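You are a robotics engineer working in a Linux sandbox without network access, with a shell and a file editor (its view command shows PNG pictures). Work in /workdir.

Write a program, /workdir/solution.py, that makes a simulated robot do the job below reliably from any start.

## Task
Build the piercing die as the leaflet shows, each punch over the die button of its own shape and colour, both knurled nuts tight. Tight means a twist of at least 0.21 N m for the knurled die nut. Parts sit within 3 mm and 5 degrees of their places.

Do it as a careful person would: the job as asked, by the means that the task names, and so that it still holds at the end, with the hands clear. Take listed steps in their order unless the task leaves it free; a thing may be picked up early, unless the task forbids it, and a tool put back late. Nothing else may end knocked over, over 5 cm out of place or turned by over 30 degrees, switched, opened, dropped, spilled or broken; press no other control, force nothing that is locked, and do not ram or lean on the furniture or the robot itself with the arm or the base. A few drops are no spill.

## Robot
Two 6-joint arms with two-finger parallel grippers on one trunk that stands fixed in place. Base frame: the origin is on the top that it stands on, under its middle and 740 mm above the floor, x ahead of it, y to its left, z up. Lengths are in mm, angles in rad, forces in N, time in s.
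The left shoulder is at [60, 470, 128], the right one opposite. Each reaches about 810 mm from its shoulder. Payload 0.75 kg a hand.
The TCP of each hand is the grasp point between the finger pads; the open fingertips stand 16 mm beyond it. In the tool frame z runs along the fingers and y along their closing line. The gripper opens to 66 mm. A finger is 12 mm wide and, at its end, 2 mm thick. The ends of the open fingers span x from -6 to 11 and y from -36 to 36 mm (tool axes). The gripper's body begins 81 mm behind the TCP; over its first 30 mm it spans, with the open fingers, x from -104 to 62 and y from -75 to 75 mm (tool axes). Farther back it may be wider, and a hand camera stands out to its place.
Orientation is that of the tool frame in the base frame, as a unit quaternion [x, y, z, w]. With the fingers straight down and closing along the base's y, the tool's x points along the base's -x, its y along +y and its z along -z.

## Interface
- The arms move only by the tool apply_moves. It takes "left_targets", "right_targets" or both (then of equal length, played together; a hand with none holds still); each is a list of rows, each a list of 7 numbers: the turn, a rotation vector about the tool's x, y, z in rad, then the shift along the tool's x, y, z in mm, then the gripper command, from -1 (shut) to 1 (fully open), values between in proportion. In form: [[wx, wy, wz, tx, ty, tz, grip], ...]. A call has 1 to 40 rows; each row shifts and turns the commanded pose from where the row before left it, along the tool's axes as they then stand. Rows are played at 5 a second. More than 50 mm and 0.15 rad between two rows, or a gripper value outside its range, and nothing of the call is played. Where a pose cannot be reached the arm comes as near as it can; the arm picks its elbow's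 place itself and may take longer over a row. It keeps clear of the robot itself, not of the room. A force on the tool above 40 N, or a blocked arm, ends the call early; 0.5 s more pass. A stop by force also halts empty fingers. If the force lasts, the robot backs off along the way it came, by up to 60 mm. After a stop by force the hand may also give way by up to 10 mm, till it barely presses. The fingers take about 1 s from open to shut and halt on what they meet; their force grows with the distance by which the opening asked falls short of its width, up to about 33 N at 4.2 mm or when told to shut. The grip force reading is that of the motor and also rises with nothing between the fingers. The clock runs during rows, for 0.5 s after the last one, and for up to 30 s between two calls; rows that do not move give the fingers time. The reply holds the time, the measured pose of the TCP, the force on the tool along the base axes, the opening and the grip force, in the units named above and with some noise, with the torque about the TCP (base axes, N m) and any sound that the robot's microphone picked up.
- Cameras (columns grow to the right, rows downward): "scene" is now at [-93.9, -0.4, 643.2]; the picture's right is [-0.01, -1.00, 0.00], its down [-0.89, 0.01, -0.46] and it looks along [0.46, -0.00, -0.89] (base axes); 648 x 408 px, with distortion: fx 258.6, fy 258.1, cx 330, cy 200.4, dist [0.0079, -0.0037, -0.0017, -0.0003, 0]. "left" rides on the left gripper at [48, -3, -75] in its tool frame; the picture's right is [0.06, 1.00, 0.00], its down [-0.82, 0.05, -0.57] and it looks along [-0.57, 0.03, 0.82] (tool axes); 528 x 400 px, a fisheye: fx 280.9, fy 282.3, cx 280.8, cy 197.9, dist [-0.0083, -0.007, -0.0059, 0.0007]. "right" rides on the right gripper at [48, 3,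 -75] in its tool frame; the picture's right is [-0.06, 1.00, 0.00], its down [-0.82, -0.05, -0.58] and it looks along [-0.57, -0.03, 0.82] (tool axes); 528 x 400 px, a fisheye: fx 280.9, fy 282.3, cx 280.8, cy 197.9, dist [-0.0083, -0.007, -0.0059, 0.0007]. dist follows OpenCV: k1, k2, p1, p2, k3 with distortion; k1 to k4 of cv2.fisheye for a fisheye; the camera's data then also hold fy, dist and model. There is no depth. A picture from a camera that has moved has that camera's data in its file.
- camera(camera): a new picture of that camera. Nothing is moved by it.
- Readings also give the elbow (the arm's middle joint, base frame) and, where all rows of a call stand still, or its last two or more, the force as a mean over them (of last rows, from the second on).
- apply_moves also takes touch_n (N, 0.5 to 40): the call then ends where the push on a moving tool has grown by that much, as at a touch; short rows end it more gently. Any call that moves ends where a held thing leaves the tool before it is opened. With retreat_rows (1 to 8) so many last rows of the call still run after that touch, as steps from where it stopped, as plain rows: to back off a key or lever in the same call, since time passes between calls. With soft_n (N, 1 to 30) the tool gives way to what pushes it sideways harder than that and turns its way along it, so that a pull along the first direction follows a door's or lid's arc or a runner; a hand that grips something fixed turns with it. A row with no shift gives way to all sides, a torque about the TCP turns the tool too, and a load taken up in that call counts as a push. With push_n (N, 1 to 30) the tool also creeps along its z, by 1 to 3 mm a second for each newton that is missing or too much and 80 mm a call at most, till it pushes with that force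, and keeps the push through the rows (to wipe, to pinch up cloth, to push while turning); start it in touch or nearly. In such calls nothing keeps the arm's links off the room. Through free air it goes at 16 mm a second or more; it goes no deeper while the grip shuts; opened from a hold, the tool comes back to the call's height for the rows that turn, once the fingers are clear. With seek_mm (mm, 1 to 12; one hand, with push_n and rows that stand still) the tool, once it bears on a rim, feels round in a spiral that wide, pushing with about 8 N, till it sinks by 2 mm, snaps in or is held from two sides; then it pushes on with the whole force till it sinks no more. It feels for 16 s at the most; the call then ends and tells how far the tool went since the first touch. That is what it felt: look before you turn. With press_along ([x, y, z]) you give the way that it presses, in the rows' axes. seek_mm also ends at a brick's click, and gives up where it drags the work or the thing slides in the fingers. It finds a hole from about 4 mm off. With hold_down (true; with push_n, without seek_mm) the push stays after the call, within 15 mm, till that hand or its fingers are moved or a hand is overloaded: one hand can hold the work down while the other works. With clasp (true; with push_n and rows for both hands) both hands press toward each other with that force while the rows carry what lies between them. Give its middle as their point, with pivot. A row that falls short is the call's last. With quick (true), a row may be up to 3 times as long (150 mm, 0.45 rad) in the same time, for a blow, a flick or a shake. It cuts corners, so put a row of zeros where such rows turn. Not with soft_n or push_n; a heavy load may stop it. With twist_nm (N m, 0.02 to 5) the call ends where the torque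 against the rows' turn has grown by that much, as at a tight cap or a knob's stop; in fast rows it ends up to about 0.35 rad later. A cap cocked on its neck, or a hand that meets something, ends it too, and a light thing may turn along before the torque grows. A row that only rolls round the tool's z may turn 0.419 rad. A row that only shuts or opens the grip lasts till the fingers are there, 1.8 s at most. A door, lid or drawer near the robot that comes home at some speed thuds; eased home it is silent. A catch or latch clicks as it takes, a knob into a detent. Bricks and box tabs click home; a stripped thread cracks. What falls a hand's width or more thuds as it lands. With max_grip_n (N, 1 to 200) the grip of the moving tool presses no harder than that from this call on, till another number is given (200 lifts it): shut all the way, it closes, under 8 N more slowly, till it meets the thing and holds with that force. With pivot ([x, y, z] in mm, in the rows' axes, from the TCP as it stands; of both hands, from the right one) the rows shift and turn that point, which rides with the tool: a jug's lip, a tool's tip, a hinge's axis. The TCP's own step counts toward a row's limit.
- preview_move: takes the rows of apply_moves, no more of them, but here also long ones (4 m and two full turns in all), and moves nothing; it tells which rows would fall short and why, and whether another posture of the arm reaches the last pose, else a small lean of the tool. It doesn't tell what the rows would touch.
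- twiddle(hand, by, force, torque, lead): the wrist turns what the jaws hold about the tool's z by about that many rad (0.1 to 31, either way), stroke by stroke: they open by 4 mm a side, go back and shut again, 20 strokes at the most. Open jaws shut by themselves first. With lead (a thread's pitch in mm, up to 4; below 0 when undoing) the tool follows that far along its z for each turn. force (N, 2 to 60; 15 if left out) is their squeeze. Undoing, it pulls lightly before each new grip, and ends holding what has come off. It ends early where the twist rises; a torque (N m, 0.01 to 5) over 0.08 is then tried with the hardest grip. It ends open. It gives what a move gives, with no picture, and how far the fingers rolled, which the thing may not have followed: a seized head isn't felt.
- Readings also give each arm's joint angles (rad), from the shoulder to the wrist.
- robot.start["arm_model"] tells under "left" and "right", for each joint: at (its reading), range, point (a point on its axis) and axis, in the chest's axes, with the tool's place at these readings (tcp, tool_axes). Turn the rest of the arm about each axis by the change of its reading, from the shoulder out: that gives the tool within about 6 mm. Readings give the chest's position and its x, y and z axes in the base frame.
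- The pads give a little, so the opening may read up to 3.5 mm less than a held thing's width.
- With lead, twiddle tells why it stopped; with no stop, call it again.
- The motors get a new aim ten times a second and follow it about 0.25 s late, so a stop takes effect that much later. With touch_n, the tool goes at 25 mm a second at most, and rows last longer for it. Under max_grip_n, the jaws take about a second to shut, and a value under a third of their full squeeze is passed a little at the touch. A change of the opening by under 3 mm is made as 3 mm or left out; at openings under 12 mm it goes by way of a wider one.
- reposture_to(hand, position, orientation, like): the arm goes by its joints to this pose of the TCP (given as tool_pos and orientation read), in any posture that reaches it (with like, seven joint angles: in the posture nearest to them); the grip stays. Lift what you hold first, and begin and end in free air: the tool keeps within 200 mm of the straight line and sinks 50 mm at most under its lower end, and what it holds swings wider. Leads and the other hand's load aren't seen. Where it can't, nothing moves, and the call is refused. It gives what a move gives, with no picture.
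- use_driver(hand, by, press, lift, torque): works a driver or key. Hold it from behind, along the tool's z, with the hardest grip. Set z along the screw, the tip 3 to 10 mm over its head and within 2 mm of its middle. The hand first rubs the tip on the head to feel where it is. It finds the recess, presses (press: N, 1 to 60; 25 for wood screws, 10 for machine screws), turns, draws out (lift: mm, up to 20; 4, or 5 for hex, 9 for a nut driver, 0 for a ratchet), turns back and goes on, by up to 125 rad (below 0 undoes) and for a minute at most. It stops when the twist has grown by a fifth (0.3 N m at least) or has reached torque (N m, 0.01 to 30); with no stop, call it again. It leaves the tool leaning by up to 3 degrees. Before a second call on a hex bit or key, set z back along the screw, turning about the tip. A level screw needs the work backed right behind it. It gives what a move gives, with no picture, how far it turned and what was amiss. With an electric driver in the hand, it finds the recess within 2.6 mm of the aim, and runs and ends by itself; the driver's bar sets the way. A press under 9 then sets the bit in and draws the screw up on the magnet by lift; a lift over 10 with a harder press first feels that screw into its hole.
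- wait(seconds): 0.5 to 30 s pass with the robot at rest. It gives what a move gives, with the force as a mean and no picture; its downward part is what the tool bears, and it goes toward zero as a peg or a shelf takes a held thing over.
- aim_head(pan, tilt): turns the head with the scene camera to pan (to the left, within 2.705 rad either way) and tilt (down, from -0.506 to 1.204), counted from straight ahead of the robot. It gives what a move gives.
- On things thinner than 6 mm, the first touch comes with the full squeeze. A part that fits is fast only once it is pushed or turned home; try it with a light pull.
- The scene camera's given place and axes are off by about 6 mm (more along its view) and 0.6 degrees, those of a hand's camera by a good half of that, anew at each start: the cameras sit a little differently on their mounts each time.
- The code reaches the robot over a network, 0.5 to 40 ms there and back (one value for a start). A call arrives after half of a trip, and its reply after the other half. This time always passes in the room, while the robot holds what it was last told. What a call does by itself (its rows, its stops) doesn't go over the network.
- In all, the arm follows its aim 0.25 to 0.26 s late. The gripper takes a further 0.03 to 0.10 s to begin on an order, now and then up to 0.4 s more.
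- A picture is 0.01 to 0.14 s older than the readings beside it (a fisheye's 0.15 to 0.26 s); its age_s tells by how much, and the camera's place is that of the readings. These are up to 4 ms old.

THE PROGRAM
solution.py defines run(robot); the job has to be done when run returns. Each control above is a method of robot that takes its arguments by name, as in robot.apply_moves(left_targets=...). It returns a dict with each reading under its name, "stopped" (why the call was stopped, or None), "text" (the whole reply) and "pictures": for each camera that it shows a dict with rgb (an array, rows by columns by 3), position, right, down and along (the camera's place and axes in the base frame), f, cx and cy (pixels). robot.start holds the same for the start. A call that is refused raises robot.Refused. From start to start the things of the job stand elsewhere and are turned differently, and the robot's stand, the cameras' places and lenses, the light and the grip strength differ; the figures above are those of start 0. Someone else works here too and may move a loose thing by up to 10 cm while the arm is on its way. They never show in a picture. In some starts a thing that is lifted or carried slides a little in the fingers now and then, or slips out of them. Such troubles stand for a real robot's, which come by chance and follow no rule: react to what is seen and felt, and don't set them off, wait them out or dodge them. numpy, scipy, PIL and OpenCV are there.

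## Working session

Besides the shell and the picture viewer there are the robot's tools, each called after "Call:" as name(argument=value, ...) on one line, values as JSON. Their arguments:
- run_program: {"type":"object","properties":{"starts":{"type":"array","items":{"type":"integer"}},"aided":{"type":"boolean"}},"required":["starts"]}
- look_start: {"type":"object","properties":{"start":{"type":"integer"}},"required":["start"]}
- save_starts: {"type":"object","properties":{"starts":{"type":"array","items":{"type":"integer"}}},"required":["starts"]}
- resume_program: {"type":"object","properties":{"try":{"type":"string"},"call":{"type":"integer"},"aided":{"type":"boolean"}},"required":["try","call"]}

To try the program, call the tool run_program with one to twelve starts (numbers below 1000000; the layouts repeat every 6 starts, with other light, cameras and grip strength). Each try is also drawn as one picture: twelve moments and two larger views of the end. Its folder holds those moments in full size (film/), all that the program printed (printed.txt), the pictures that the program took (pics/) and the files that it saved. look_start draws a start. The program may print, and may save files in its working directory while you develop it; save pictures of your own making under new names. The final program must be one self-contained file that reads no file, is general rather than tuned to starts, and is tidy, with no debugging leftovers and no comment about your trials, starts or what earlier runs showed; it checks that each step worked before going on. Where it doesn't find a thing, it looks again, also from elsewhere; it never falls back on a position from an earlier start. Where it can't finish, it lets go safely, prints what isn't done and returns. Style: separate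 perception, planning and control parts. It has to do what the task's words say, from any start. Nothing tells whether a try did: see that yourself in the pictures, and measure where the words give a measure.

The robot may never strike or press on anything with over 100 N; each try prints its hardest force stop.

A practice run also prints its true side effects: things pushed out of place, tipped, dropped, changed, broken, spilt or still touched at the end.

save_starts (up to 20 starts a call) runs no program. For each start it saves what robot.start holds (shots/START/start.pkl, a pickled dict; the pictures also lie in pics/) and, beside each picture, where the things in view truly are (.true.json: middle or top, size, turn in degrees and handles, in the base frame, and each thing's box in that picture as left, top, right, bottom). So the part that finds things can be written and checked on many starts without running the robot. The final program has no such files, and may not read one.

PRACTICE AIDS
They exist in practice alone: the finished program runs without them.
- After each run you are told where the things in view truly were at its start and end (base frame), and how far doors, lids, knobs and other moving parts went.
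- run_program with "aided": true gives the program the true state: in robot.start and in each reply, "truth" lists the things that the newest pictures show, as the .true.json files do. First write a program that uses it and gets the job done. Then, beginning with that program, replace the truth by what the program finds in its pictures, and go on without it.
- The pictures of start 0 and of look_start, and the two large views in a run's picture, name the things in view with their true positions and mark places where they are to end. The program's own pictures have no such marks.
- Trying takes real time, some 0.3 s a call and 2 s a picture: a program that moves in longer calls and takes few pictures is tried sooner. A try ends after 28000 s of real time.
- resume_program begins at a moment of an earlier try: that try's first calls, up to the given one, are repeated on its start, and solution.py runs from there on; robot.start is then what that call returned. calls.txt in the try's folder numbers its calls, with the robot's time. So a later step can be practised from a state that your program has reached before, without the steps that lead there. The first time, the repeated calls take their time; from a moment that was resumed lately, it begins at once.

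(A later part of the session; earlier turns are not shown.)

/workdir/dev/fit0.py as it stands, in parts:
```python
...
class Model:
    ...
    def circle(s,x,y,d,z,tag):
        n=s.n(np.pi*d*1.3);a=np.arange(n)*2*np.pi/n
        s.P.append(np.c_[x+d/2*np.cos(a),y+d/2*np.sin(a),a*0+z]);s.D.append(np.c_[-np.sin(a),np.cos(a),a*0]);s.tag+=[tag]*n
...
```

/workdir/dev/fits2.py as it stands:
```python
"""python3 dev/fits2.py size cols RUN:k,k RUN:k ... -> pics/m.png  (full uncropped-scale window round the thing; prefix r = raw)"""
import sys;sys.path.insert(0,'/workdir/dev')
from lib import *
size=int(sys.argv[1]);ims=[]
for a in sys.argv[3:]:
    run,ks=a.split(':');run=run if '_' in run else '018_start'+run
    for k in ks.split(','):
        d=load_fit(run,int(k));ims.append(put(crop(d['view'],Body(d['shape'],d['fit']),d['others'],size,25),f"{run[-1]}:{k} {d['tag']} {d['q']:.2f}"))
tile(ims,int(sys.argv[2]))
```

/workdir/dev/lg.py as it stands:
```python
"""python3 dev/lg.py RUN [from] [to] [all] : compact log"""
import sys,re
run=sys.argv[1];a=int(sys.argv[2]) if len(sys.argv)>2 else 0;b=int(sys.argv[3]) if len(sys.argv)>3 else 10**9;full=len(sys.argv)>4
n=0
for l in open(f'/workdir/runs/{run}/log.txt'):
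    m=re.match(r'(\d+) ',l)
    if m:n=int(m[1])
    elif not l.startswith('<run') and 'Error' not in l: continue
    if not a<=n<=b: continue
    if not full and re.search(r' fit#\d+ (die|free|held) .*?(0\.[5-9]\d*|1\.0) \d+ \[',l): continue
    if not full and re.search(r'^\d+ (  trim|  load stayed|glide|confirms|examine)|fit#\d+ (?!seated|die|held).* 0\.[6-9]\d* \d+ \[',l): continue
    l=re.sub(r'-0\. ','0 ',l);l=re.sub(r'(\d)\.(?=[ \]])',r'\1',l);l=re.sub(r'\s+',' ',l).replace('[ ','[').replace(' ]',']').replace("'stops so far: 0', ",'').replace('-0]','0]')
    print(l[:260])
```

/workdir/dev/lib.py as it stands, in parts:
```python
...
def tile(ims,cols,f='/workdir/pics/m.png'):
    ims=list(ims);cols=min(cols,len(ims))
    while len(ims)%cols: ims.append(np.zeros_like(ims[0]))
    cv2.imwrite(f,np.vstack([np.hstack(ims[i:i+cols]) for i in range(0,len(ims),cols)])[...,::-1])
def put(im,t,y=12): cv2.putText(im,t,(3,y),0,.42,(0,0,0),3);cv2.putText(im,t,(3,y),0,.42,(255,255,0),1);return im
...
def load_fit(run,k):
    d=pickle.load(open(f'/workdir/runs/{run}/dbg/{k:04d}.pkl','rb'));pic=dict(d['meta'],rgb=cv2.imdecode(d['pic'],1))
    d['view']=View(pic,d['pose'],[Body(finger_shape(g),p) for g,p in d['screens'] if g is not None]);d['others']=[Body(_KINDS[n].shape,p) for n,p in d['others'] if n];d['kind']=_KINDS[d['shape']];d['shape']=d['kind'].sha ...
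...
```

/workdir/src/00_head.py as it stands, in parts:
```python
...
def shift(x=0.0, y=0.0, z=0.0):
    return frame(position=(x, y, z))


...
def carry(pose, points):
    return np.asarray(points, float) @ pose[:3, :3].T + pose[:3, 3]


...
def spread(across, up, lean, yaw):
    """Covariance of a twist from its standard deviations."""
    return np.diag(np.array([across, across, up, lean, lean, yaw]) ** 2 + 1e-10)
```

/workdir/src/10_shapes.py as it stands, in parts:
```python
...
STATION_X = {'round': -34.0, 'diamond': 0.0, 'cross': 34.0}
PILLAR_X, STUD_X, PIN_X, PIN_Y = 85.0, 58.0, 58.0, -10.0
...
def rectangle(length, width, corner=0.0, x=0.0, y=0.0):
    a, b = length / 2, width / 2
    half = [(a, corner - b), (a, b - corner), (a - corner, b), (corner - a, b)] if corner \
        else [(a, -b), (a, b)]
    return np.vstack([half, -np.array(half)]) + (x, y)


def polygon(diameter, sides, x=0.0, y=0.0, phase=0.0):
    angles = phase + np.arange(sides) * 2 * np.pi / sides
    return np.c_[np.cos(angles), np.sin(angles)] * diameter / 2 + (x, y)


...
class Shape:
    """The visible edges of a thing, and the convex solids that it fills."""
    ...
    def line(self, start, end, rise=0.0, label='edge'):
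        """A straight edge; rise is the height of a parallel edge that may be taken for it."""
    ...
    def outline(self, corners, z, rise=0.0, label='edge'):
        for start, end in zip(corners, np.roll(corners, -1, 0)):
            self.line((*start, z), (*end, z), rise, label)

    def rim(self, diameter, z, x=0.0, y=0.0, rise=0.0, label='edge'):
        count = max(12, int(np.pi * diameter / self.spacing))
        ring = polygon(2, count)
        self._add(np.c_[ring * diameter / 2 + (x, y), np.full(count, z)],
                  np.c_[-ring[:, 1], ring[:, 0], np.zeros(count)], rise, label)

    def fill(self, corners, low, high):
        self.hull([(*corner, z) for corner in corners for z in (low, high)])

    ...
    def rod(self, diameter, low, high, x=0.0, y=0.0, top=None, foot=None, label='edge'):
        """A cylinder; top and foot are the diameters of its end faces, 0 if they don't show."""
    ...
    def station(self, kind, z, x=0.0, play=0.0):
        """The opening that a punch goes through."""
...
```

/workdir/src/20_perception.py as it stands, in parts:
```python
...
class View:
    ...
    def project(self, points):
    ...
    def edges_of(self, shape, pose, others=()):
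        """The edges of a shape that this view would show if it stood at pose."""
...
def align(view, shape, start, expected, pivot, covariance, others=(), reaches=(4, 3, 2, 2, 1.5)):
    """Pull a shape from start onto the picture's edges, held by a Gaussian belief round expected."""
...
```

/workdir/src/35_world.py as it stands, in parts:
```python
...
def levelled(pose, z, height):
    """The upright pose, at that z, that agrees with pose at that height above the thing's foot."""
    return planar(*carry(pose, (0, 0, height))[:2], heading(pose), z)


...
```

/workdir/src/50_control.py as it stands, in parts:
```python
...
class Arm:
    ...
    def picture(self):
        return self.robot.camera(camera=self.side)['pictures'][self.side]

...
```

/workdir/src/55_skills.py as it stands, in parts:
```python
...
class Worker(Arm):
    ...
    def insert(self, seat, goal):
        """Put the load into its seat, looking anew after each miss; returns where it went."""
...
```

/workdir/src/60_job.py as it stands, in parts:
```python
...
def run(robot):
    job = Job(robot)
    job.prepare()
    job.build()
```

View /workdir/pics/m.png

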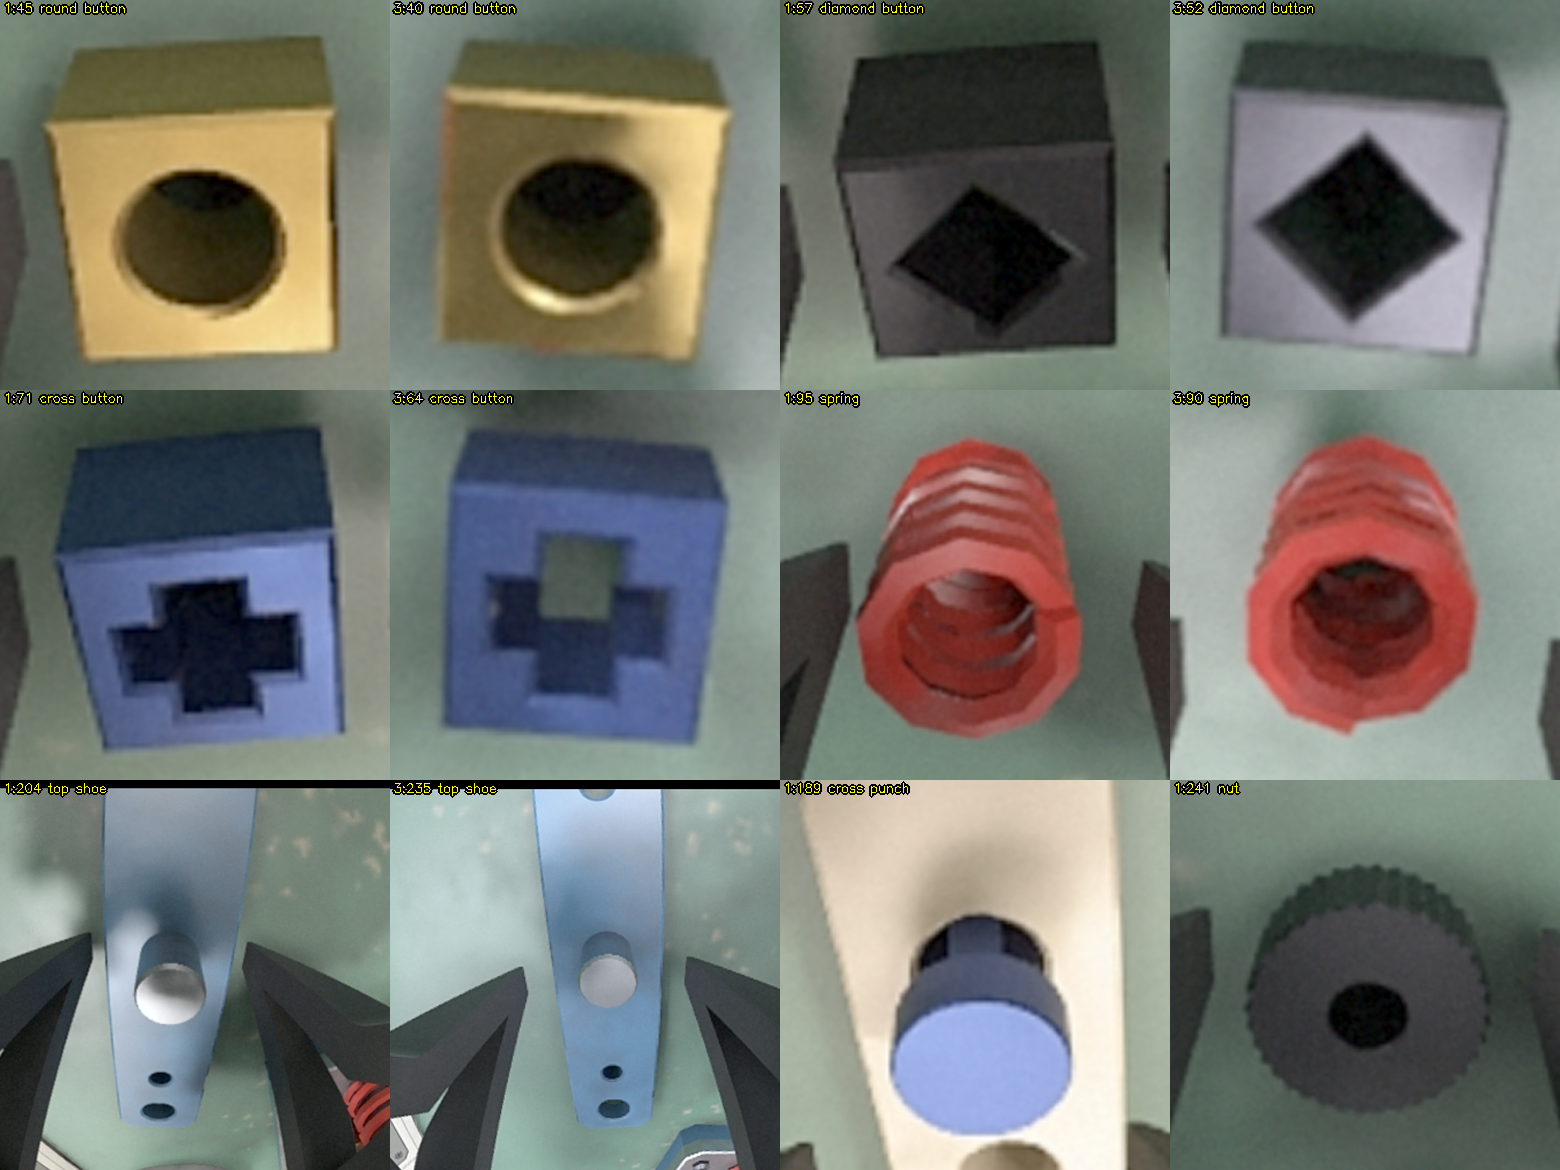

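```bash
cd /workdir; cat > dev/shapefit.py <<'E'
import sys;sys.path.insert(0,'/workdir/dev')
from lib import *
I=pickle.load(open('/workdir/dev/index.pkl','rb'))
def pil(d=15.9,top=13.8,c=1.0,h=101):
    s=Shape();s.rod(d,1,h-c,top=0);s.rim(d,h-c,rise=c);s.rim(top,h);s.fill(polygon(top,12),h-c,h);return s
def but(kind):
    def f(w=23.6,wf=23.6,h=20,play=-0.6,foot=0):
        s=Shape(1.2);s.outline(rectangle(w,w),h);s.outline(rectangle(wf,wf),foot,h);s.fill(rectangle(min(w,wf),min(w,wf)),foot,h)
        for c in rectangle(wf,wf): s.line((*c,0),(*c,h))
        s.station(kind,h,play=play);return s
    return f
def spr(d=26,foot=1,h=43.3,bore=17):
    s=Shape(1.2);s.rod(d,foot,h);s.rim(bore,h,label='bore');return s
def shoe(L=202.3,W=40,h=12,b1=17,b2=9.6,sd=17,sh=33):
    s=Shape();s.plate(L,W,5.6,h)
    for side in(-1,1): s.rim(b1,h,side*PILLAR_X,label='bore');s.rim(b2,h,side*STUD_X,label='bore')
    s.rod(sd,h,sh,label='shank');return s
def strip(L=132.3,W=42,h=10,play=0,pin=8.7):
    s=Shape();s.plate(L,W,3.7,h)
    for k,x in STATION_X.items(): s.station(k,h,x,play)
    for side in(-1,1): s.rim(pin,h,side*PIN_X,PIN_Y,label='pin')
    return s
def plate(L=202.3,W=40,h=12,play=0,b1=17,sd=7.6,st=6,sh=46):
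    s=Shape();s.plate(L,W,5.6,h)
    for k,x in STATION_X.items(): s.station(k,h,x,play)
    for side in(-1,1): s.rim(b1,h,side*PILLAR_X,label='bore');s.rod(sd,h,sh,side*STUD_X,top=st,foot=0,label='stud')
    return s
def nut(d=27.4,lo=7.5,h=19,bore=8.6):
    s=Shape(1.2);s.rod(d,lo,h);s.rim(bore,h,label='bore');s.fill(polygon(18,12),0,lo);return s
def pun(d=21.7,top=21.7,lo=40,h=50,sd=13.6):
    s=Shape(1.0);s.rod(d,lo,h,top=top);s.rod(sd,0,lo,top=0,label='shank');return s
M={'pillar':pil,'round button':but('round'),'diamond button':but('diamond'),'cross button':but('cross'),'spring':spr,'top shoe':shoe,'stripper':strip,'punch plate':plate,'nut':nut,'round punch':pun}
import inspect
for name in sys.argv[1:]:
    f=M[name];p={k:float(v.default) for k,v in inspect.signature(f).parameters.items()}
    sel=[i for i in I if i[2]==name]+[b for a,b in zip(I,I[1:]) if a[2]==name and b[2]=='held '+name]
    D=[load_fit(*i[:2]) for i in sel][:48]
    for d in D:
        z=5 if name in('pillar','round punch') and d['expected'][2,3]>3 else 0
        d['start']=levelled(d['fit'],z,d['shape'].height) if d['tag']==name else shift(z=0)@d['expected']
    def score(p,upd=False):
        s=f(**p);q=[]
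        for d in D:
            ft=align(d['view'],s,d['start'],d['start'],d['start'],spread(1,0.05,0.001,0.02*bool(d['kind'].turns)),d['others'],(3,2,1.5) if upd else (2,1.5));q.append(ft.quality)
            if upd: d['start']=ft.pose
        return np.mean(q)
    score(p,True);best=score(p);print(name,len(D),'start',round(best,3))
    for step in(0.4,0.4,0.2):
        for k in p:
            for sg in(1,-1):
                got=False
                while True:
                    t=dict(p);t[k]+=sg*step;v=score(t)
                    if v>best+0.001: p,best,got=t,v,True
                    else: break
                if got: break
    print('  ',round(best,3),{k:round(v,1) for k,v in p.items()},flush=True)
E
export OMP_NUM_THREADS=1 OPENBLAS_NUM_THREADS=1; (timeout 560 python3 dev/shapefit.py pillar "round button" "diamond button" "cross button" spring nut > /tmp/a.txt 2>&1 &) ; timeout 560 python3 dev/shapefit.py "top shoe" stripper "punch plate" "round punch" > /tmp/b.txt 2>&1; sleep 5; cat /tmp/a.txt /tmp/b.txt
```

```text
pillar 48 start 0.787
   0.812 {'d': 15.9, 'top': 13.8, 'c': 0.6, 'h': 101.6}
round button 32 start 0.672
   0.709 {'w': 24.0, 'wf': 24.2, 'h': 18.8, 'play': -0.6, 'foot': 0.4}
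diamond button 24 start 0.664
   0.763 {'w': 24.2, 'wf': 24.0, 'h': 19.2, 'play': -0.8, 'foot': 0.8}
cross button 23 start 0.646
   0.724 {'w': 24.4, 'wf': 24.2, 'h': 18.8, 'play': -1.0, 'foot': 0.2}
top shoe 12 start 0.665
   0.721 {'L': 203.9, 'W': 39.8, 'h': 12.0, 'b1': 16.2, 'b2': 9.2, 'sd': 17.8, 'sh': 33.0}
stripper 20 start 0.773
   0.828 {'L': 134.1, 'W': 42.0, 'h': 10.0, 'play': -0.8, 'pin': 8.3}
punch plate 16 start 0.734
   0.785 {'L': 202.3, 'W': 40.0, 'h': 12.0, 'play': 0.8, 'b1': 16.2, 'sd': 7.6, 'st': 6.0, 'sh': 46.6}
round punch 18 start 0.766
   0.789 {'d': 22.1, 'top': 21.5, 'lo': 40.2, 'h': 50.0, 'sd': 13.6}
```

```bash
cd /workdir; python3 - <<'E'
s=open('dev/shapefit.py').read()
a=s.index('def shoe');b=s.index('def nut')
s=s[:a]+'''def shoe(W=39.8,h=12,dz=0.8,b1=16.2,b2=9.2,sd=17.8,st=17.8,sh=33):
    s=Shape();s.plate(202.3,W,5.6,h)
    for side in(-1,1): s.rim(b1,12-dz,side*PILLAR_X,label='bore');s.rim(b2,12-dz,side*STUD_X,label='bore')
    s.rod(sd,12,sh,top=st,label='shank');return s
def strip(W=42,h=10,dz=0.8,play=-0.8,pin=8.3):
    s=Shape();s.plate(132.3,W,3.7,h)
    for k,x in STATION_X.items(): s.station(k,10-dz,x,play)
    for side in(-1,1): s.rim(pin,10-dz,side*PIN_X,PIN_Y,label='pin')
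    return s
def plate(W=40,h=12,dz=0.4,play=0.4,dz1=0.8,b1=16.2,sd=7.6,st=6,sh=46):
    s=Shape();s.plate(202.3,W,5.6,h)
    for k,x in STATION_X.items(): s.station(k,12-dz,x,play)
    for side in(-1,1): s.rim(b1,12-dz1,side*PILLAR_X,label='bore');s.rod(sd,12,sh,side*STUD_X,top=st,foot=0,label='stud')
    return s
'''+s[b:]
s=s.replace("def edges_dummy","").replace("import inspect","""import inspect
Shape.fill0=Shape.fill
def _fill(s,c,lo,hi): s.fill0(c,lo,hi-1.2 if hi-lo<13 and len(c)==8 else hi)
Shape.fill=_fill""")
open('dev/shapefit.py','w').write(s)
E
export OMP_NUM_THREADS=1 OPENBLAS_NUM_THREADS=1; cat /tmp/a.txt | tail -4; timeout 560 python3 dev/shapefit.py "top shoe" stripper "punch plate" 2>&1; cat /tmp/a.txt | tail -4
```

```text
spring 36 start 0.558
   0.606 {'d': 26.6, 'foot': 1.8, 'h': 43.3, 'bore': 16.2}
nut 8 start 0.713
   0.722 {'d': 27.4, 'lo': 7.5, 'h': 19.0, 'bore': 8.8}
top shoe 12 start 0.705
   0.74 {'W': 39.8, 'h': 12.0, 'dz': 0.8, 'b1': 16.2, 'b2': 9.2, 'sd': 18.2, 'st': 18.4, 'sh': 31.8}
stripper 20 start 0.803
   0.814 {'W': 42.0, 'h': 10.2, 'dz': 0.2, 'play': -0.8, 'pin': 8.3}
punch plate 16 start 0.769
   0.815 {'W': 40.0, 'h': 12.0, 'dz': -0.8, 'play': 0.6, 'dz1': 0.4, 'b1': 16.2, 'sd': 7.6, 'st': 6.0, 'sh': 46.8}
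spring 36 start 0.558
   0.606 {'d': 26.6, 'foot': 1.8, 'h': 43.3, 'bore': 16.2}
nut 8 start 0.713
   0.722 {'d': 27.4, 'lo': 7.5, 'h': 19.0, 'bore': 8.8}
```

```bash
cd /workdir; cat > /tmp/v.py <<'E'
import sys;sys.path.insert(0,'/workdir/dev')
from lib import *
I=pickle.load(open('/workdir/dev/index.pkl','rb'))
ims=[]
def raw(run,k,pts,size=520,r=45):
    d=load_fit(run,k);v=d['view'];m=v.project(carry(d['fit'],pts));s=size/(2*r)
    im=cv2.warpAffine(v.picture['rgb'],np.array([[s,0,size/2-s*m[0]],[0,s,size/2-s*m[1]]]),(size,size),flags=cv2.INTER_CUBIC)
    for u in v.edges_of(d['shape'],d['fit'],d['others']).pixels: cv2.circle(im,tuple(np.round(((u-m)*s+size/2)*8).astype(int)),8,(255,0,255),-1,cv2.LINE_AA,3)
    return put(im,f"{run[-1]}:{k} {d['tag']}")
for r in '135':
    ks=[i for i in I if i[0][-1]==r and i[2]=='die']
    ims.append(raw(*ks[15][:2],(-70 ,0,22),r=60))
for r in '135':
    ks=[i for i in I if i[0][-1]==r and i[2]=='die' and i[4]>200]
    ims.append(raw(*ks[1 if r!='1' else 2][:2],(-17 ,0,22),r=70))
tile(ims,3)
E
python3 /tmp/v.py
```

```text
(no output)
```

View /workdir/pics/m.png

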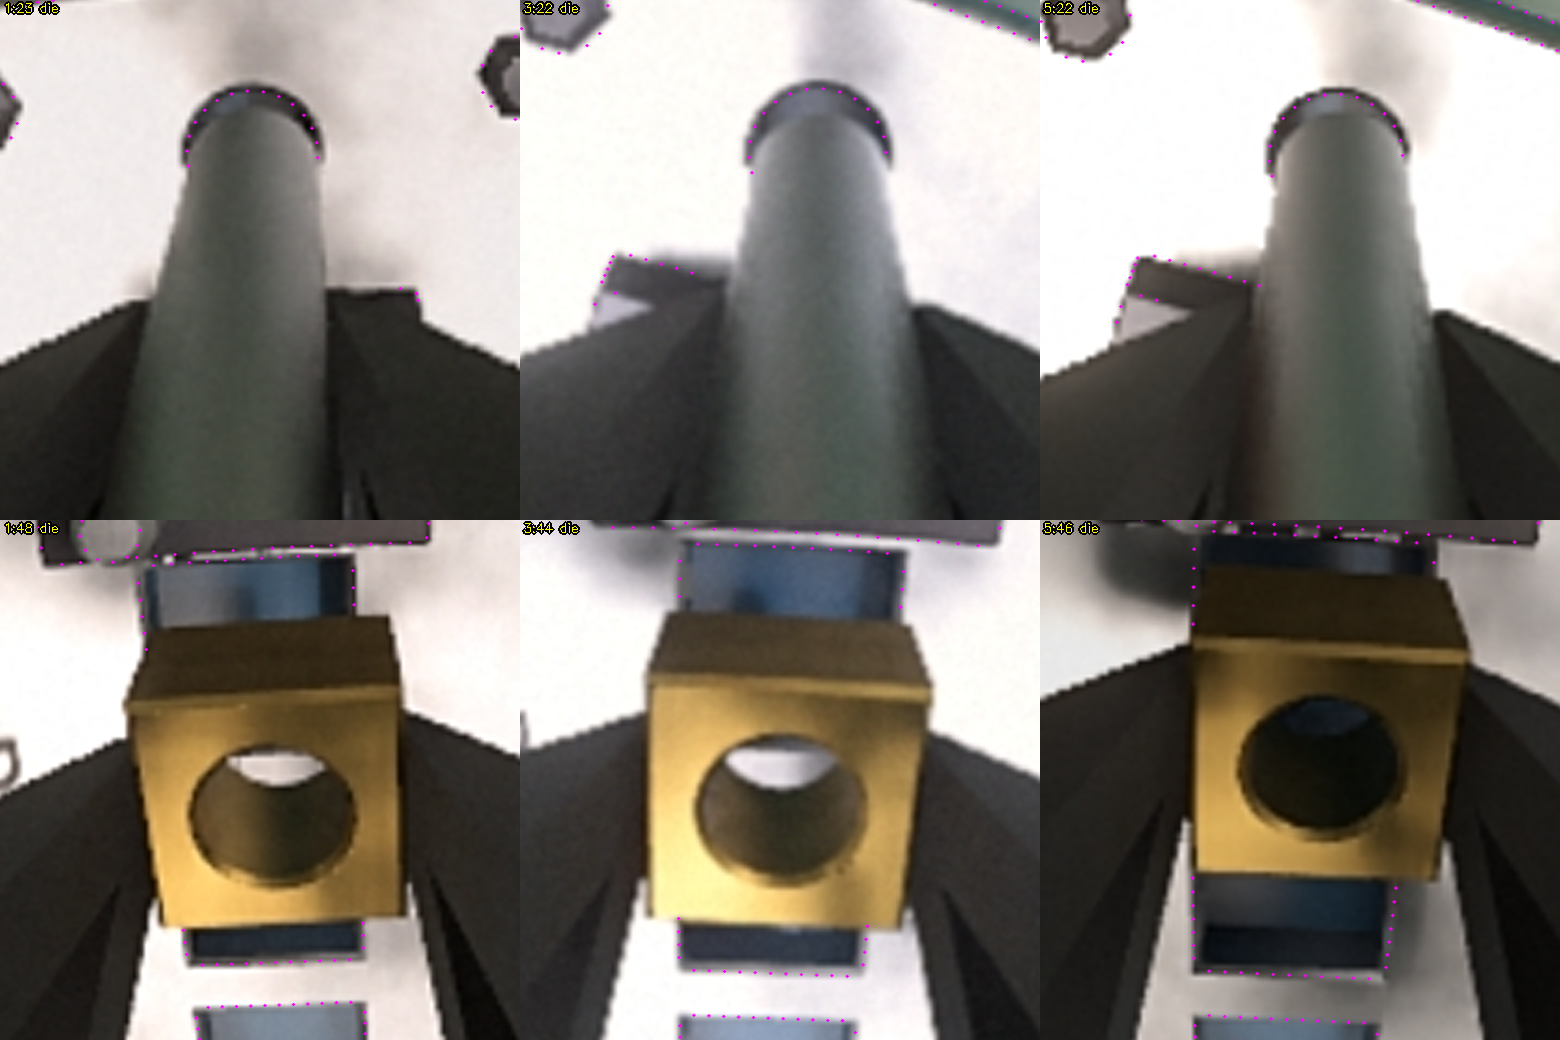

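```bash
cd /workdir; python3 dev/land.py 018_start0 018_start1 018_start2 018_start4 | cut -c1-520
```

```text
== 018_start0
67 pilla r0: L(1.5,1.2,6) -2.4(0.4,1.8) X L(-0.0,1.1,5) -3.9(-0.2,-1.1) D5.9 H-2.8,-1.8,2.0,-1.7,3.0 S0.76:1.5
182 pilla r20: L(-0.1,0.6,2) -6.3(-0.1,-0.0) D1.1 H-0.4,0.6,0.8,-0.0,0.3 S0.84:0.6
277 round butto r0: L(0.2,-0.1,3) -1.8(0.4,0.2) -3.7(0.1,-0.1) D4.8 H0.3,-0.1,4.2,-0.3,-0.2 P10:0.1 S0.74:0.2
358 diamo butto r0: L(-0.2,0.6,3) 2.5(0.7,2.3) 2.5 1.1 X L(-0.1,0.7,2) -1.1(0.1,1.2) -0.9 -1.2 X L(-0.5,1.4,1) -1.1(-0.1,1.9) -1.1 -1.6 -2.0 X L(0.1,0.7,2) -0.8(-0.4,-1.0) -3.6(-0.3,-2.7) D6.4 H0.1,1.8,3.8,0.2,-0.1 P25:0.3 S0.62:1.9
553 cross butto r10: L(0.1,-0.4,1) -0.0(-0.4,-1.4) -2.2 -3.6(0.2,-0.7) D3.2 H0.0,-0.3,3.1,-0.4,0.0 P29:0.6 S0.67:2.1
647 strip r10: L(1.3,1.1,3) -0.9(1.4,1.8) -8.8(0.2,-0.6) D0.1 H0.0,0.3,-0.2,-0.2,-0.1 S0.8:2.9
718 sprin l0: L(0.1,-0.2,3) -4.4(-0.8,0.2) D1.3 H0.4,0.3,1.4,-0.2,-0.2 S0.78:2.4
783 sprin l10: L(-0.1,-0.2,4) -4.1(-1.0,0.5) D1.7 H-0.4,0.5,1.5,0.1,-0.0 S0.65:1.4
855 punch plate l0: L(-0.2,-0.4,4) -5.3(-1.6,1.7) D0.0 H0.3,-0.0,0.7,0.1,0.1 S0.72:-1.3
919 round punch r10: L(0.2,0.2,2) 0.3(-0.2,-1.4) 0.1 -3.8(-0.7,-0.9) D0.4 H-0.8,0.1,0.5,-0.2,0.2 S0.81:0.5
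1033 diamo punch l40: SETBACK
== 018_start1
67 pilla r0: L(0.3,0.6,3) 1.2(0.4,2.4) X L(-0.1,0.6,1) -5.3(-0.6,-1.6) D0.8 H-0.6,0.3,0.8,0.2,-0.1 S0.82:0.4
153 pilla r20: L(-0.2,0.6,4) -3.9(-0.4,-0.8) D1.0 H-1.3,1.1,1.6,0.1,0.2 S0.83:1.1
218 round butto r0: L(-0.6,0.4,3) 0.1(0.2,2.3) -1.9 -4.2(-0.1,0.9) D4.3 H0.5,-0.7,2.9,0.1,0.3 P10:0.3 S0.74:0.7
304 diamo butto r10: L(0.3,0.4,4) 3.4(0.6,2.1) 3.1 2.3 X L(0.2,1.0,4) 2.7(0.1,0.5) -1.1 -3.0(-0.1,-1.0) D4.2 H-0.4,0.2,2.8,0.2,0.5 P10:-0.2 S0.68:0.1
411 cross butto r10: L(-0.0,0.3,2) -0.1(0.1,0.9) -3.8(0.1,-0.0) D4.7 H-0.3,0.3,4.7,0.3,0.1 P10:0.0 S0.62:1.4
492 strip r10: L(1.1,0.8,1) -7.2(0.2,-0.6) D-0.2 H0.3,-0.1,-0.2,0.4,-0.2 S0.83:3.0
561 sprin l0: L(0.0,-0.6,6) -3.8(-0.2,-0.4) D0.5 H-0.1,0.0,0.4,-0.0,0.1 S0.74:1.8
633 sprin r0: L(0.1,0.1,4) -5.2(-0.2,-1.4) D-0.6 H-0.4,0.1,2.5,1.3,-0.3 X S0.8:-0.0 L(0.4,1.2,4) -5.8(0.3,0.7) D2.0 H-0.4,-0.7,2.8,1.4,0.0 X S0.8:-0.0 L(0.1,0.5,4) -3.9(0.0,0.6) D2.4 H-0.2,-1.0,2.4,-0.0,0.1 S0.73:1.7
832 punch plate l0: L(-0.6,0.4,2) -3.8(0.5,-0.9) D1.6 H-0.3,0.3,1.1,0.1,-0.2 S0.78:-1.4
913 round punch r10: L(-0.3,-0.1,1) -4.2(-0.2,-1.3) D0.2 H0.0,-0.1,0.2,0.0,-0.0 S0.84:0.0
1024 diamo punch r10: L(-0.2,0.1,2) -5.1(-0.2,0.2) D-0.7 H0.5,-0.0,-0.6,0.0,-0.2 S0.84:0.1
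1088 cross punch r20: L(0.1,-0.1,1) -1.3(0.0,0.4) -1.6 -10.2(0.3,0.4) D-1.3 H0.8,0.1,-0.3,0.0,-0.3 S0.85:-0.3
1161 top shoe l0: L(0.7,0.5,3) 1.4(2.2,-0.2) -3.5(2.7,0.3) D3.0 H0.7,-1.6,2.8,0.0,-0.1 X S0.0:0.0 L(0.3,0.3,4) 2.9(0.4,0.5) -5.8(1.6,1.3) D3.0 H0.3,-1.1,3.0,-0.3,0.1 X S0.0:0.0 L(0.6,-0.1,4) 3.0(0.4,-2.0) 3.1 3.0 3.0 X L(0.2,-0.8,4) 2.8(0.1,-1.1) 2.9 3.0 -4.3(2.2,-0.0) D2.8 H0.8,-1.4,2.8,0.2,0.2 X S0.0:0.0 L(-0.2,0.2,4) 2.8(-0.6,-1.0) 2.9 2.7 2.6 -6.1(2.3,1.2) D2.8 H0.6,-1.1,2.8,-0.2,-0.1 X S0.0:0.0 L(-0.0,-0.1,4) 2.8(-0.2,-1.3) 2.7 2.6 2.5 -6.5(2.0,0.4) D2.3 H0.4,-1.1,2.4,0.3,0.1 S0.73:2.6
1456 nut l0: L(0.3,0.7,2) 0.1(0.0,0.8)
== 018_start2
69 pilla l0: L(0.7,0.7,4) -3.8(-0.1,2.2) D0.5 H-0.2,0.0,0.6,-0.0,0.1 S0.87:0.4
138 pilla l20: L(0.3,-0.6,5) -7.5(-0.2,0.6) D0.5 H-1.0,-1.1,0.5,-0.4,0.1 S0.82:0.6
246 round butto l0: L(-1.3,-1.6,2) 0.4(-1.1,-1.1) -2.6 -4.0(-0.4,0.5) D4.8 H-0.3,-0.0,4.8,0.2,0.2 P25:0.0 S0.78:-0.5
334 diamo butto l0: L(-0.1,-1.2,6) -1.1(-0.6,0.7) -3.0(-0.0,0.5) D6.5 H0.2,0.1,6.5,0.1,-0.1 P29:0.5 S0.69:2.0
429 cross butto l20: SETBACK
== 018_start4
64 pilla l0: L(0.6,-0.6,3) -0.7(-0.1,1.3) X L(0.8,-0.3,3) -4.1(-0.1,2.7) D0.6 H-0.1,0.2,1.0,0.3,-0.0 S0.88:0.6
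171 pilla l0: L(3.0,1.6,3) 1.6(2.7,2.5) X L(0.2,-1.4,1) -5.8(-1.2,1.0) D0.4 H2.1,1.3,1.9,0.9,-1.8 S0.82:1.5
275 round butto l0: L(0.2,-0.8,4) -1.6(-0.3,0.9) -3.4(0.0,0.2) D4.2 H0.1,0.2,4.0,0.1,0.3 P10:0.0 S0.72:1.2
354 diamo butto l10: L(0.0,-1.0,3) 1.4(-0.4,-1.0) -0.9 -2.5 X L(-0.5,0.8,3) -0.3(-0.5,0.7) -2.5 -3.7(0.1,0.6) D5.0 H0.4,0.1,5.0,0.1,-0.1 P10:-0.5 S0.65:1.2
475 cross butto l0: L(0.3,-1.0,4) -1.4(0.1,1.0) -3.6(-0.1,-0.1) D5.3 H0.6,0.0,5.3,-0.1,-0.1 P10:-0.0 S0.62:5.6
560 strip l0: L(-0.2,-0.1,1) -2.0(-0.4,0.4) -6.1(0.0,0.3) D6.7 H0.9,0.3,7.0,0.5,-0.2 X L(0.5,-0.9,5) -3.5(0.3,-0.3) D6.5 H0.8,0.2,7.6,0.3,-0.3 X L(0.1,-0.0,0) -7.0(0.5,-0.6) D5.7 H0.5,0.3,6.1,-0.2,-0.3 X L(-0.0,-0.5,-0) 0.0(-0.7,0.8) -2.3 -7.1(0.2,-0.3) D5.5 H0.3,0.1,5.6,0.2,-0.7 X L(0.2,0.6,3) -4.0(0.2,0.5) D8.4 H1.0,0.3,8.7,-0.1,-0.3 X L(0.1,-0.8,3) -1.0(-0.4,2.0) -1.1 -2.2 -2.4 -4.4(-1.8,1.2) D10.2 H-3.0,-1.0,14.1,-0.1,-0.8 X SETBACK
```

```bash
cd /workdir; python3 dev/lg.py 018_start4 545 665 all | grep -vE "trim" | cut -c1-190 | head -60; python3 dev/fits2.py 520 3 4:83,84,85,89,93,95
```

```text
555 home 10 [0.16 0.53 -0.03] [0.9 -0.2 0.3] lead [-1 -5 30 16 -9 -10] F [0 -1 14] 
559 fit#79 die 0.86 241 [0 0.1 0 0 -0.1 0] 
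559 fit#80 seated cross button 0.62 117 [-0.2 0.8 5.6 -0.8 -0.2 0.4] 
559 CHECKPOINT stripper robot 633s real 644s 
560 leg stripper left final 0.0 [21.7 292.7 18 0 0 -117.8] 
564 examine stripper [(0.85, 0.71), (0.72, 0.25)] 
564 fit#81 stripper 0.85 299 [-0.8 -1.3 -0.7 -0.1 0 -0.2] 
566 fit#82 stripper 0.81 283 [-0.3 0 -0.1 0 0 0.1] 
570 fit#83 stripper 0.77 275 [0.5 1.3 0.2 -0.1 0.1 0] 
574 grasp [-0.53 -0.02 -0.05] [0.8 -0.3 0.1] lead [11 -32 4 19 13 1] F [-1 -14 -6] 
576 gap 41.7 
577 load stayed 0.75 [0 -0.2 0 0 0 -0.1] 0.77 [0 -0.2 0.2 0 -0.1 -0.1] 0.79 [0 -0.2 0.3 0 -0.4 -0.2] 
577 fit#84 held stripper 0.75 276 [-0.2 0.1 0 0 0 -0.1] 
581 load SWUNG 0.27 [-1.3 0.2 0 0 0 0.3] 0.28 [0 -0.1 -1.4 0 0 0.4] 0.71 [-0.1 0 -0.7 0 -34.1 -0.1] 
581 fit#85 held stripper 0.71 311 [0 -0.5 -0.7 -34.1 0 -0.1] 
581 fit#86 die 0.85 135 [0.1 0.3 0.2 0 0 0] 
587 load stayed 0.75 [0 0.2 0 0 0 0.3] 0.76 [0 0.2 -0.1 0 0 0.3] 0.75 [-0.1 0.2 0 0 -0.1 0.3] 
587 fit#87 held stripper 0.75 310 [0.2 0 0 0 0 0.3] 
587 fit#88 die 0.9 197 [0.2 -0.5 0.1 0 0 0] 
596 lined [-0.17 -0.06 1.23] [0.3 0.7 0] lead [2 -26 16 12 -1 0] F [-3 18 -4] 
600 sunk [-0.39 0.37 -2.05] [0.6 0.8 0] lead [2 -8 14 11 2 0] F [-3 13 2] 
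601 rubbed 1.5 
601 sunk [0 0.34 -6.1] [0.9 0.9 -0.3] lead [1 -17 16 14 5 5] F [-1 8 0] 
602 glide -4.0 [0.31 -0.39 8.37] [-0.7 0.6 -0.1] lead [1 -56 16 13 -6 9] F [6 -28 -3] 
603 glide -4.0 [0.05 -0.37 8.1] [-0.7 0.7 0] lead [2 -1 16 11 -12 11] F [-4 16 8] 
604 glide 0.0 [0.05 -0.45 8.3] [-0.5 -0.4 0] lead [8 7 17 10 -16 7] F [-3 16 13] 
605 glide 4.0 [0.05 -0.45 8.87] [-0.2 -0.4 0] lead [2 -5 21 15 -10 -1] F [-2 11 9] 
606 glide 8 [0.05 -0.46 8.67] [-0.1 -0.4 0] lead [2 1 23 15 -13 -1] F [2 -12 16] 
606 down [0.05 -0.46 6.67] [-0.1 -0.4 0] lead [2 1 23 15 -13 -1] F [2 -12 16] 
608 load stayed 0.72 [1.1 0.1 0 0 -0.1 0.4] 0.67 [0 0.1 0 0 -0.1 0.5] 0.78 [0.9 0.2 -0.5 0 -1.2 0.3] 
608 fit#89 held stripper 0.72 316 [0.1 -1.1 0 -0.1 0 0.4] 
608 fit#90 die 0.87 171 [-0.2 -0.5 -0.2 -0.1 0 0] 
608 HOME? [0.9 0.3 7 0.5 -0.2 0.3] 
608 MISS 0 
609 glide -4.0 [0.17 0.51 -9.8] [0 0 0] lead [5 -73 12 10 6 4] F [4 -18 -11] 
610 glide 0.0 [0.03 0.52 -5.35] [-0.2 -0.1 -0.1] lead [4 -72 13 12 3 -2] F [2 -9 -12] 
611 glide -4.0 [-0.68 1.1 0.48] [0.2 -0.1 -0.2] lead [2 -70 3 14 2 0] F [1 -2 -13] 
617 load stayed 0.70 [0.3 0 0 0 0 0.2] 0.69 [0 0 0.3 0 -0.1 0.3] 0.77 [-0.4 0.1 -0.5 0 -1.8 0] 
617 fit#91 held stripper 0.7 316 [0 -0.3 0 0 0 0.2] 
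617 fit#92 die 0.89 194 [0.3 -0.1 0 0 0 0] 
640 lined [0.52 -0.86 4.58] [0.1 0.5 -0.1] lead [0 -30 16 13 -7 -2] F [-1 8 -2] 
644 sunk [0.34 -0.31 -3.51] [0.7 0.8 0] lead [1 -18 15 10 -1 -2] F [-3 20 -3] 
645 glide -4.0 [0.31 -1.02 10.03] [0.4 0.2 0] lead [9 -20 31 7 -18 8] F [5 -19 13] 
646 glide -4.0 [0.2 -0.99 9.69] [0 0.1 0] lead [8 -13 33 7 -22 7] F [3 -17 16] 
647 glide 0.0 [0.05 -1.14 8.49] [-0.5 -0.3 0] lead [7 -6 35 10 -23 4] F [4 -15 19] 
648 glide 4.0 [0.05 -1.06 8.57] [-0.5 -0.3 0] lead [2 -9 25 12 -9 -2] F [2 -14 12] 
649 glide 8 [0.05 -1.05 8.49] [-0.5 -0.3 0] lead [2 -3 27 12 -13 -2] F [1 -6 15] 
649 down [0.05 -1.05 6.49] [-0.5 -0.3 0] lead [2 -3 27 12 -13 -2] F [1 -6 15] 
651 load SLID 0.72 [-1 0 0 0 0 -0.3] 0.69 [0 0.1 -0.6 0 0.1 0] 0.77 [-0.8 0.1 -0.4 0 0.6 -0.1] 
651 fit#93 held stripper 0.69 318 [0.1 0 -0.6 0.1 0 0] 
651 fit#94 die 0.88 166 [0.1 -0.1 0.2 0 0 0] 
651 HOME? [0.8 0.2 7.6 0.3 -0.3 0.1] 
651 MISS 1 
652 glide -4.0 [-0.28 0.93 -4.86] [0 -0.1 0] lead [3 -76 20 11 -4 2] F [2 -7 -13] 
653 glide -4.0 [-0.04 0.3 -0.32] [-0.5 -0.1 0.1] lead [4 -74 19 10 -4 2] F [2 -13 -11] 
659 load SLID 0.75 [-0.7 0.1 0 0 0 -0.1] 0.70 [0 0 0.1 0 0.1 -0.1] 0.77 [-0.7 0 0.3 0 0.4 -0.1] 
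659 fit#95 held stripper 0.7 316 [0 0 0.1 0.1 0 -0.1] 
659 fit#96 die 0.9 201 [-0.3 0 0 0.1 0 0] 
```

View /workdir/pics/m.png

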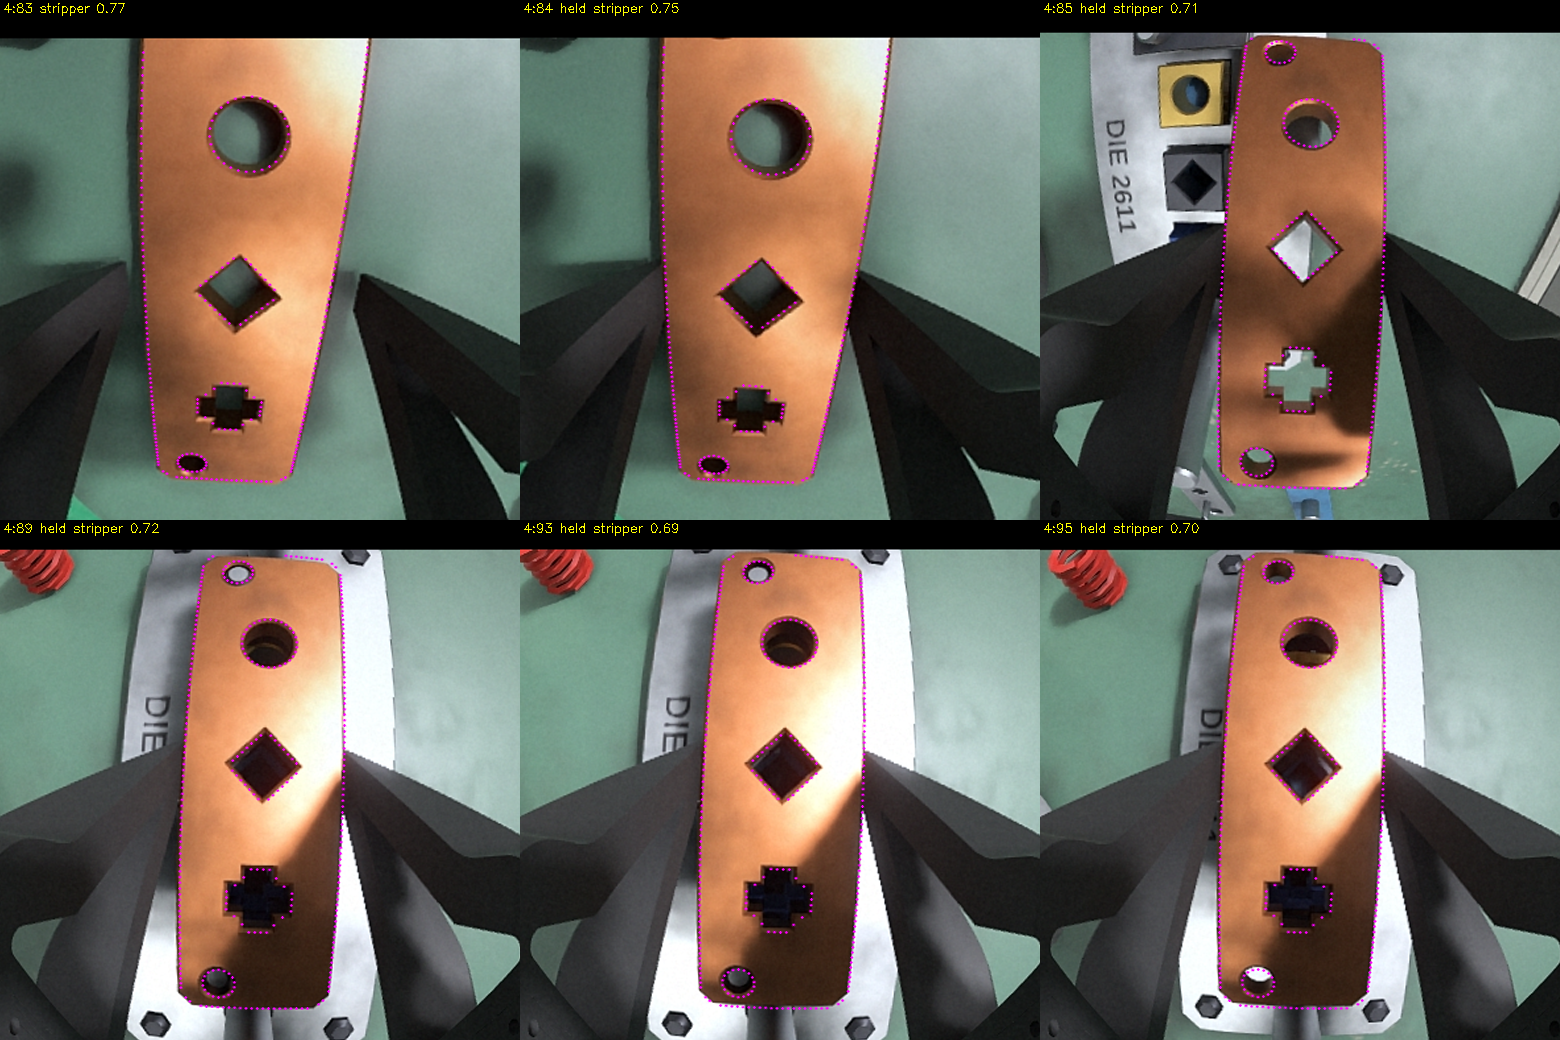

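```bash
cd /workdir; python3 dev/lg.py 018_start1 975 1030 all | grep -vE "trim|glide|confirms" | cut -c1-190; echo; python3 dev/lg.py 018_start5 690 742 all | grep -vE "trim|glide|confirms" | cut -c1-190; echo;  python3 dev/lg.py 018_start0 250 280 all | grep -vE "trim|glide|confirms" | cut -c1-190
```

```text
977 fit#163 diamond punch 0.75 113 [0.2 -0.2 0.2 0 0 0.6] 
979 fit#164 diamond punch 0.77 120 [-0.2 0 0.2 0 0 0.5] 
983 fit#165 diamond punch 0.78 124 [0.3 0.1 0.1 0 0 0.3] 
987 grasp [-0.16 0.07 0.21] [0.2 -0.2 -0.2] lead [0 -26 -4 19 -5 -8] F [0 10 -6] 
989 gap 20.5 
990 load stayed 0.78 [0.1 -0.1 0 0 0 -0.1] 0.77 [0 -0.1 0.1 0 0 0] 0.81 [0 -0.1 0.2 0 1.2 -0.1] 
990 fit#166 held diamond punch 0.78 93 [0.1 0 0 0 0 -0.1] 
999 load stayed 0.39 [0 0 0 0 0 -1.2] 0.39 [0 0 -0.1 0 0 -1.1] 0.40 [0.4 -0.1 -0.6 0 -1.2 -0.9] 
999 fit#167 held diamond punch 0.39 195 [0 0 0 0 0 -1.2] 
999 SETBACK the diamond punch has slipped 
1003 load stayed 0.41 [0 0 0 0 0 0.6] 0.41 [0 0 0 0 0 0.6] 0.41 [0.2 0 -0.2 0 -0.9 -0.1] 
1003 fit#168 held diamond punch 0.41 192 [0 0 0 0 0 0.6] 
1012 set down [-0.12 0.45 0.6] [0.2 -0.1 0.1] lead [0 11 -1 16 3 -7] F [-3 -2 7] 
1019 missing ['cross punch'] 
1019 CHECKPOINT diamond punch robot 1151s real 1231s 
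1020 leg diamond punch right final 0.9 [285.4 -59.6 59 4 -9.5 45.5] 
1023 examine diamond punch [(0.7, 0.59), (0.73, 0.69), (0.76, 0.75)] 
1023 fit#169 diamond punch 0.76 178 [0.8 1.6 -0.2 0.1 0 34.2] 
1024 leg diamond punch right final 0.9 [285.9 -57.9 59 7 -8.3 79.6] 
1027 fit#170 diamond punch 0.73 188 [-0.1 0 -0.1 0 0 1.2] 
1029 fit#171 diamond punch 0.67 211 [0.1 0.4 -0.4 0 0 2.7] 

705 down [0.39 0.72 -0.55] [-0.2 0.1 -0.2] lead [1 32 16 8 6 -6] F [4 7 16] 
707 load stayed 0.36 [0.1 -0.1 0 0 0 0] 0.39 [0 -0.1 0.5 0 0 0] 0.44 [-1.4 0.1 2.1 0 -0.4 0] 
707 fit#115 held spring 0.36 181 [0.1 0.1 0 0 0 0] 
707 SETBACK the spring has slipped 
724 load stayed 0.47 [0.4 -0.1 0 0 0 0] 0.48 [0 -0.1 0.4 0 0 0] 0.53 [0 0 1.3 0 -2.7 0] 
724 fit#116 held spring 0.47 214 [0.2 0.3 0 0 0 0] 
732 set down [1.01 1.65 0.24] [0.5 -0.2 -0.3] lead [1 20 5 0 13 -2] F [0 0 6] 
739 missing ['round punch'] 
739 CHECKPOINT spring robot 858s real 896s 
740 leg spring right final 0.6 [257.4 2.4 43 0 0 44.6] 

253 examine round button [(0.82, 0.87), (0.81, 0.87), (0.81, 0.86)] 
253 fit#43 round button 0.82 160 [-1 -3.4 -0.6 0.1 0 -1] 
255 fit#44 round button 0.73 159 [-0.4 -0.3 0.3 0 0 -0.7] 
259 fit#45 round button 0.7 158 [0 0.4 0.1 0 -0.1 1.5] 
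262 grasp [0.24 0.03 0.04] [0.2 -0.2 -0.1] lead [2 -25 -1 21 8 -18] F [5 10 -5] 
264 gap 23.1 
265 load stayed 0.60 [-0.5 0.3 0 0 0 0] 0.58 [0 0.2 -0.8 0 0 -0.1] 0.68 [-0.4 0.3 0.3 0 -1.4 0] 
265 fit#46 held round button 0.6 158 [-0.6 -0.1 0 0 0 0] 
268 lost aim ['stopped in row 6 (right hand): the held thing left the tool; the commanded pose is now the measured one'] 
269 rebase [] [-0.1 0 0 0 0 -0.1] 
269 SETBACK the right arm was stopped: stopped in row 6 (right hand): the held thing left the tool; the commanded pose is now the measured one 
276 missing ['round punch', 'diamond punch', 'cross punch', 'round button'] 
276 found round button [168.8 -217.6 0 0 0 16.6] 0.78 
276 found diamond punch [-90.4 62.2 0 0 0 31] 0.21 
276 CHECKPOINT round button robot 333s real 342s 
277 leg round button right final 0.4 [167.8 -214.4 24.5 0 0 106.6] 
280 examine round button [(0.77, 0.84), (0.75, 0.84), (0.74, 0.88)] 
280 fit#47 round button 0.74 160 [-0.1 -3.4 -0.1 0 0 -0.8] 
```

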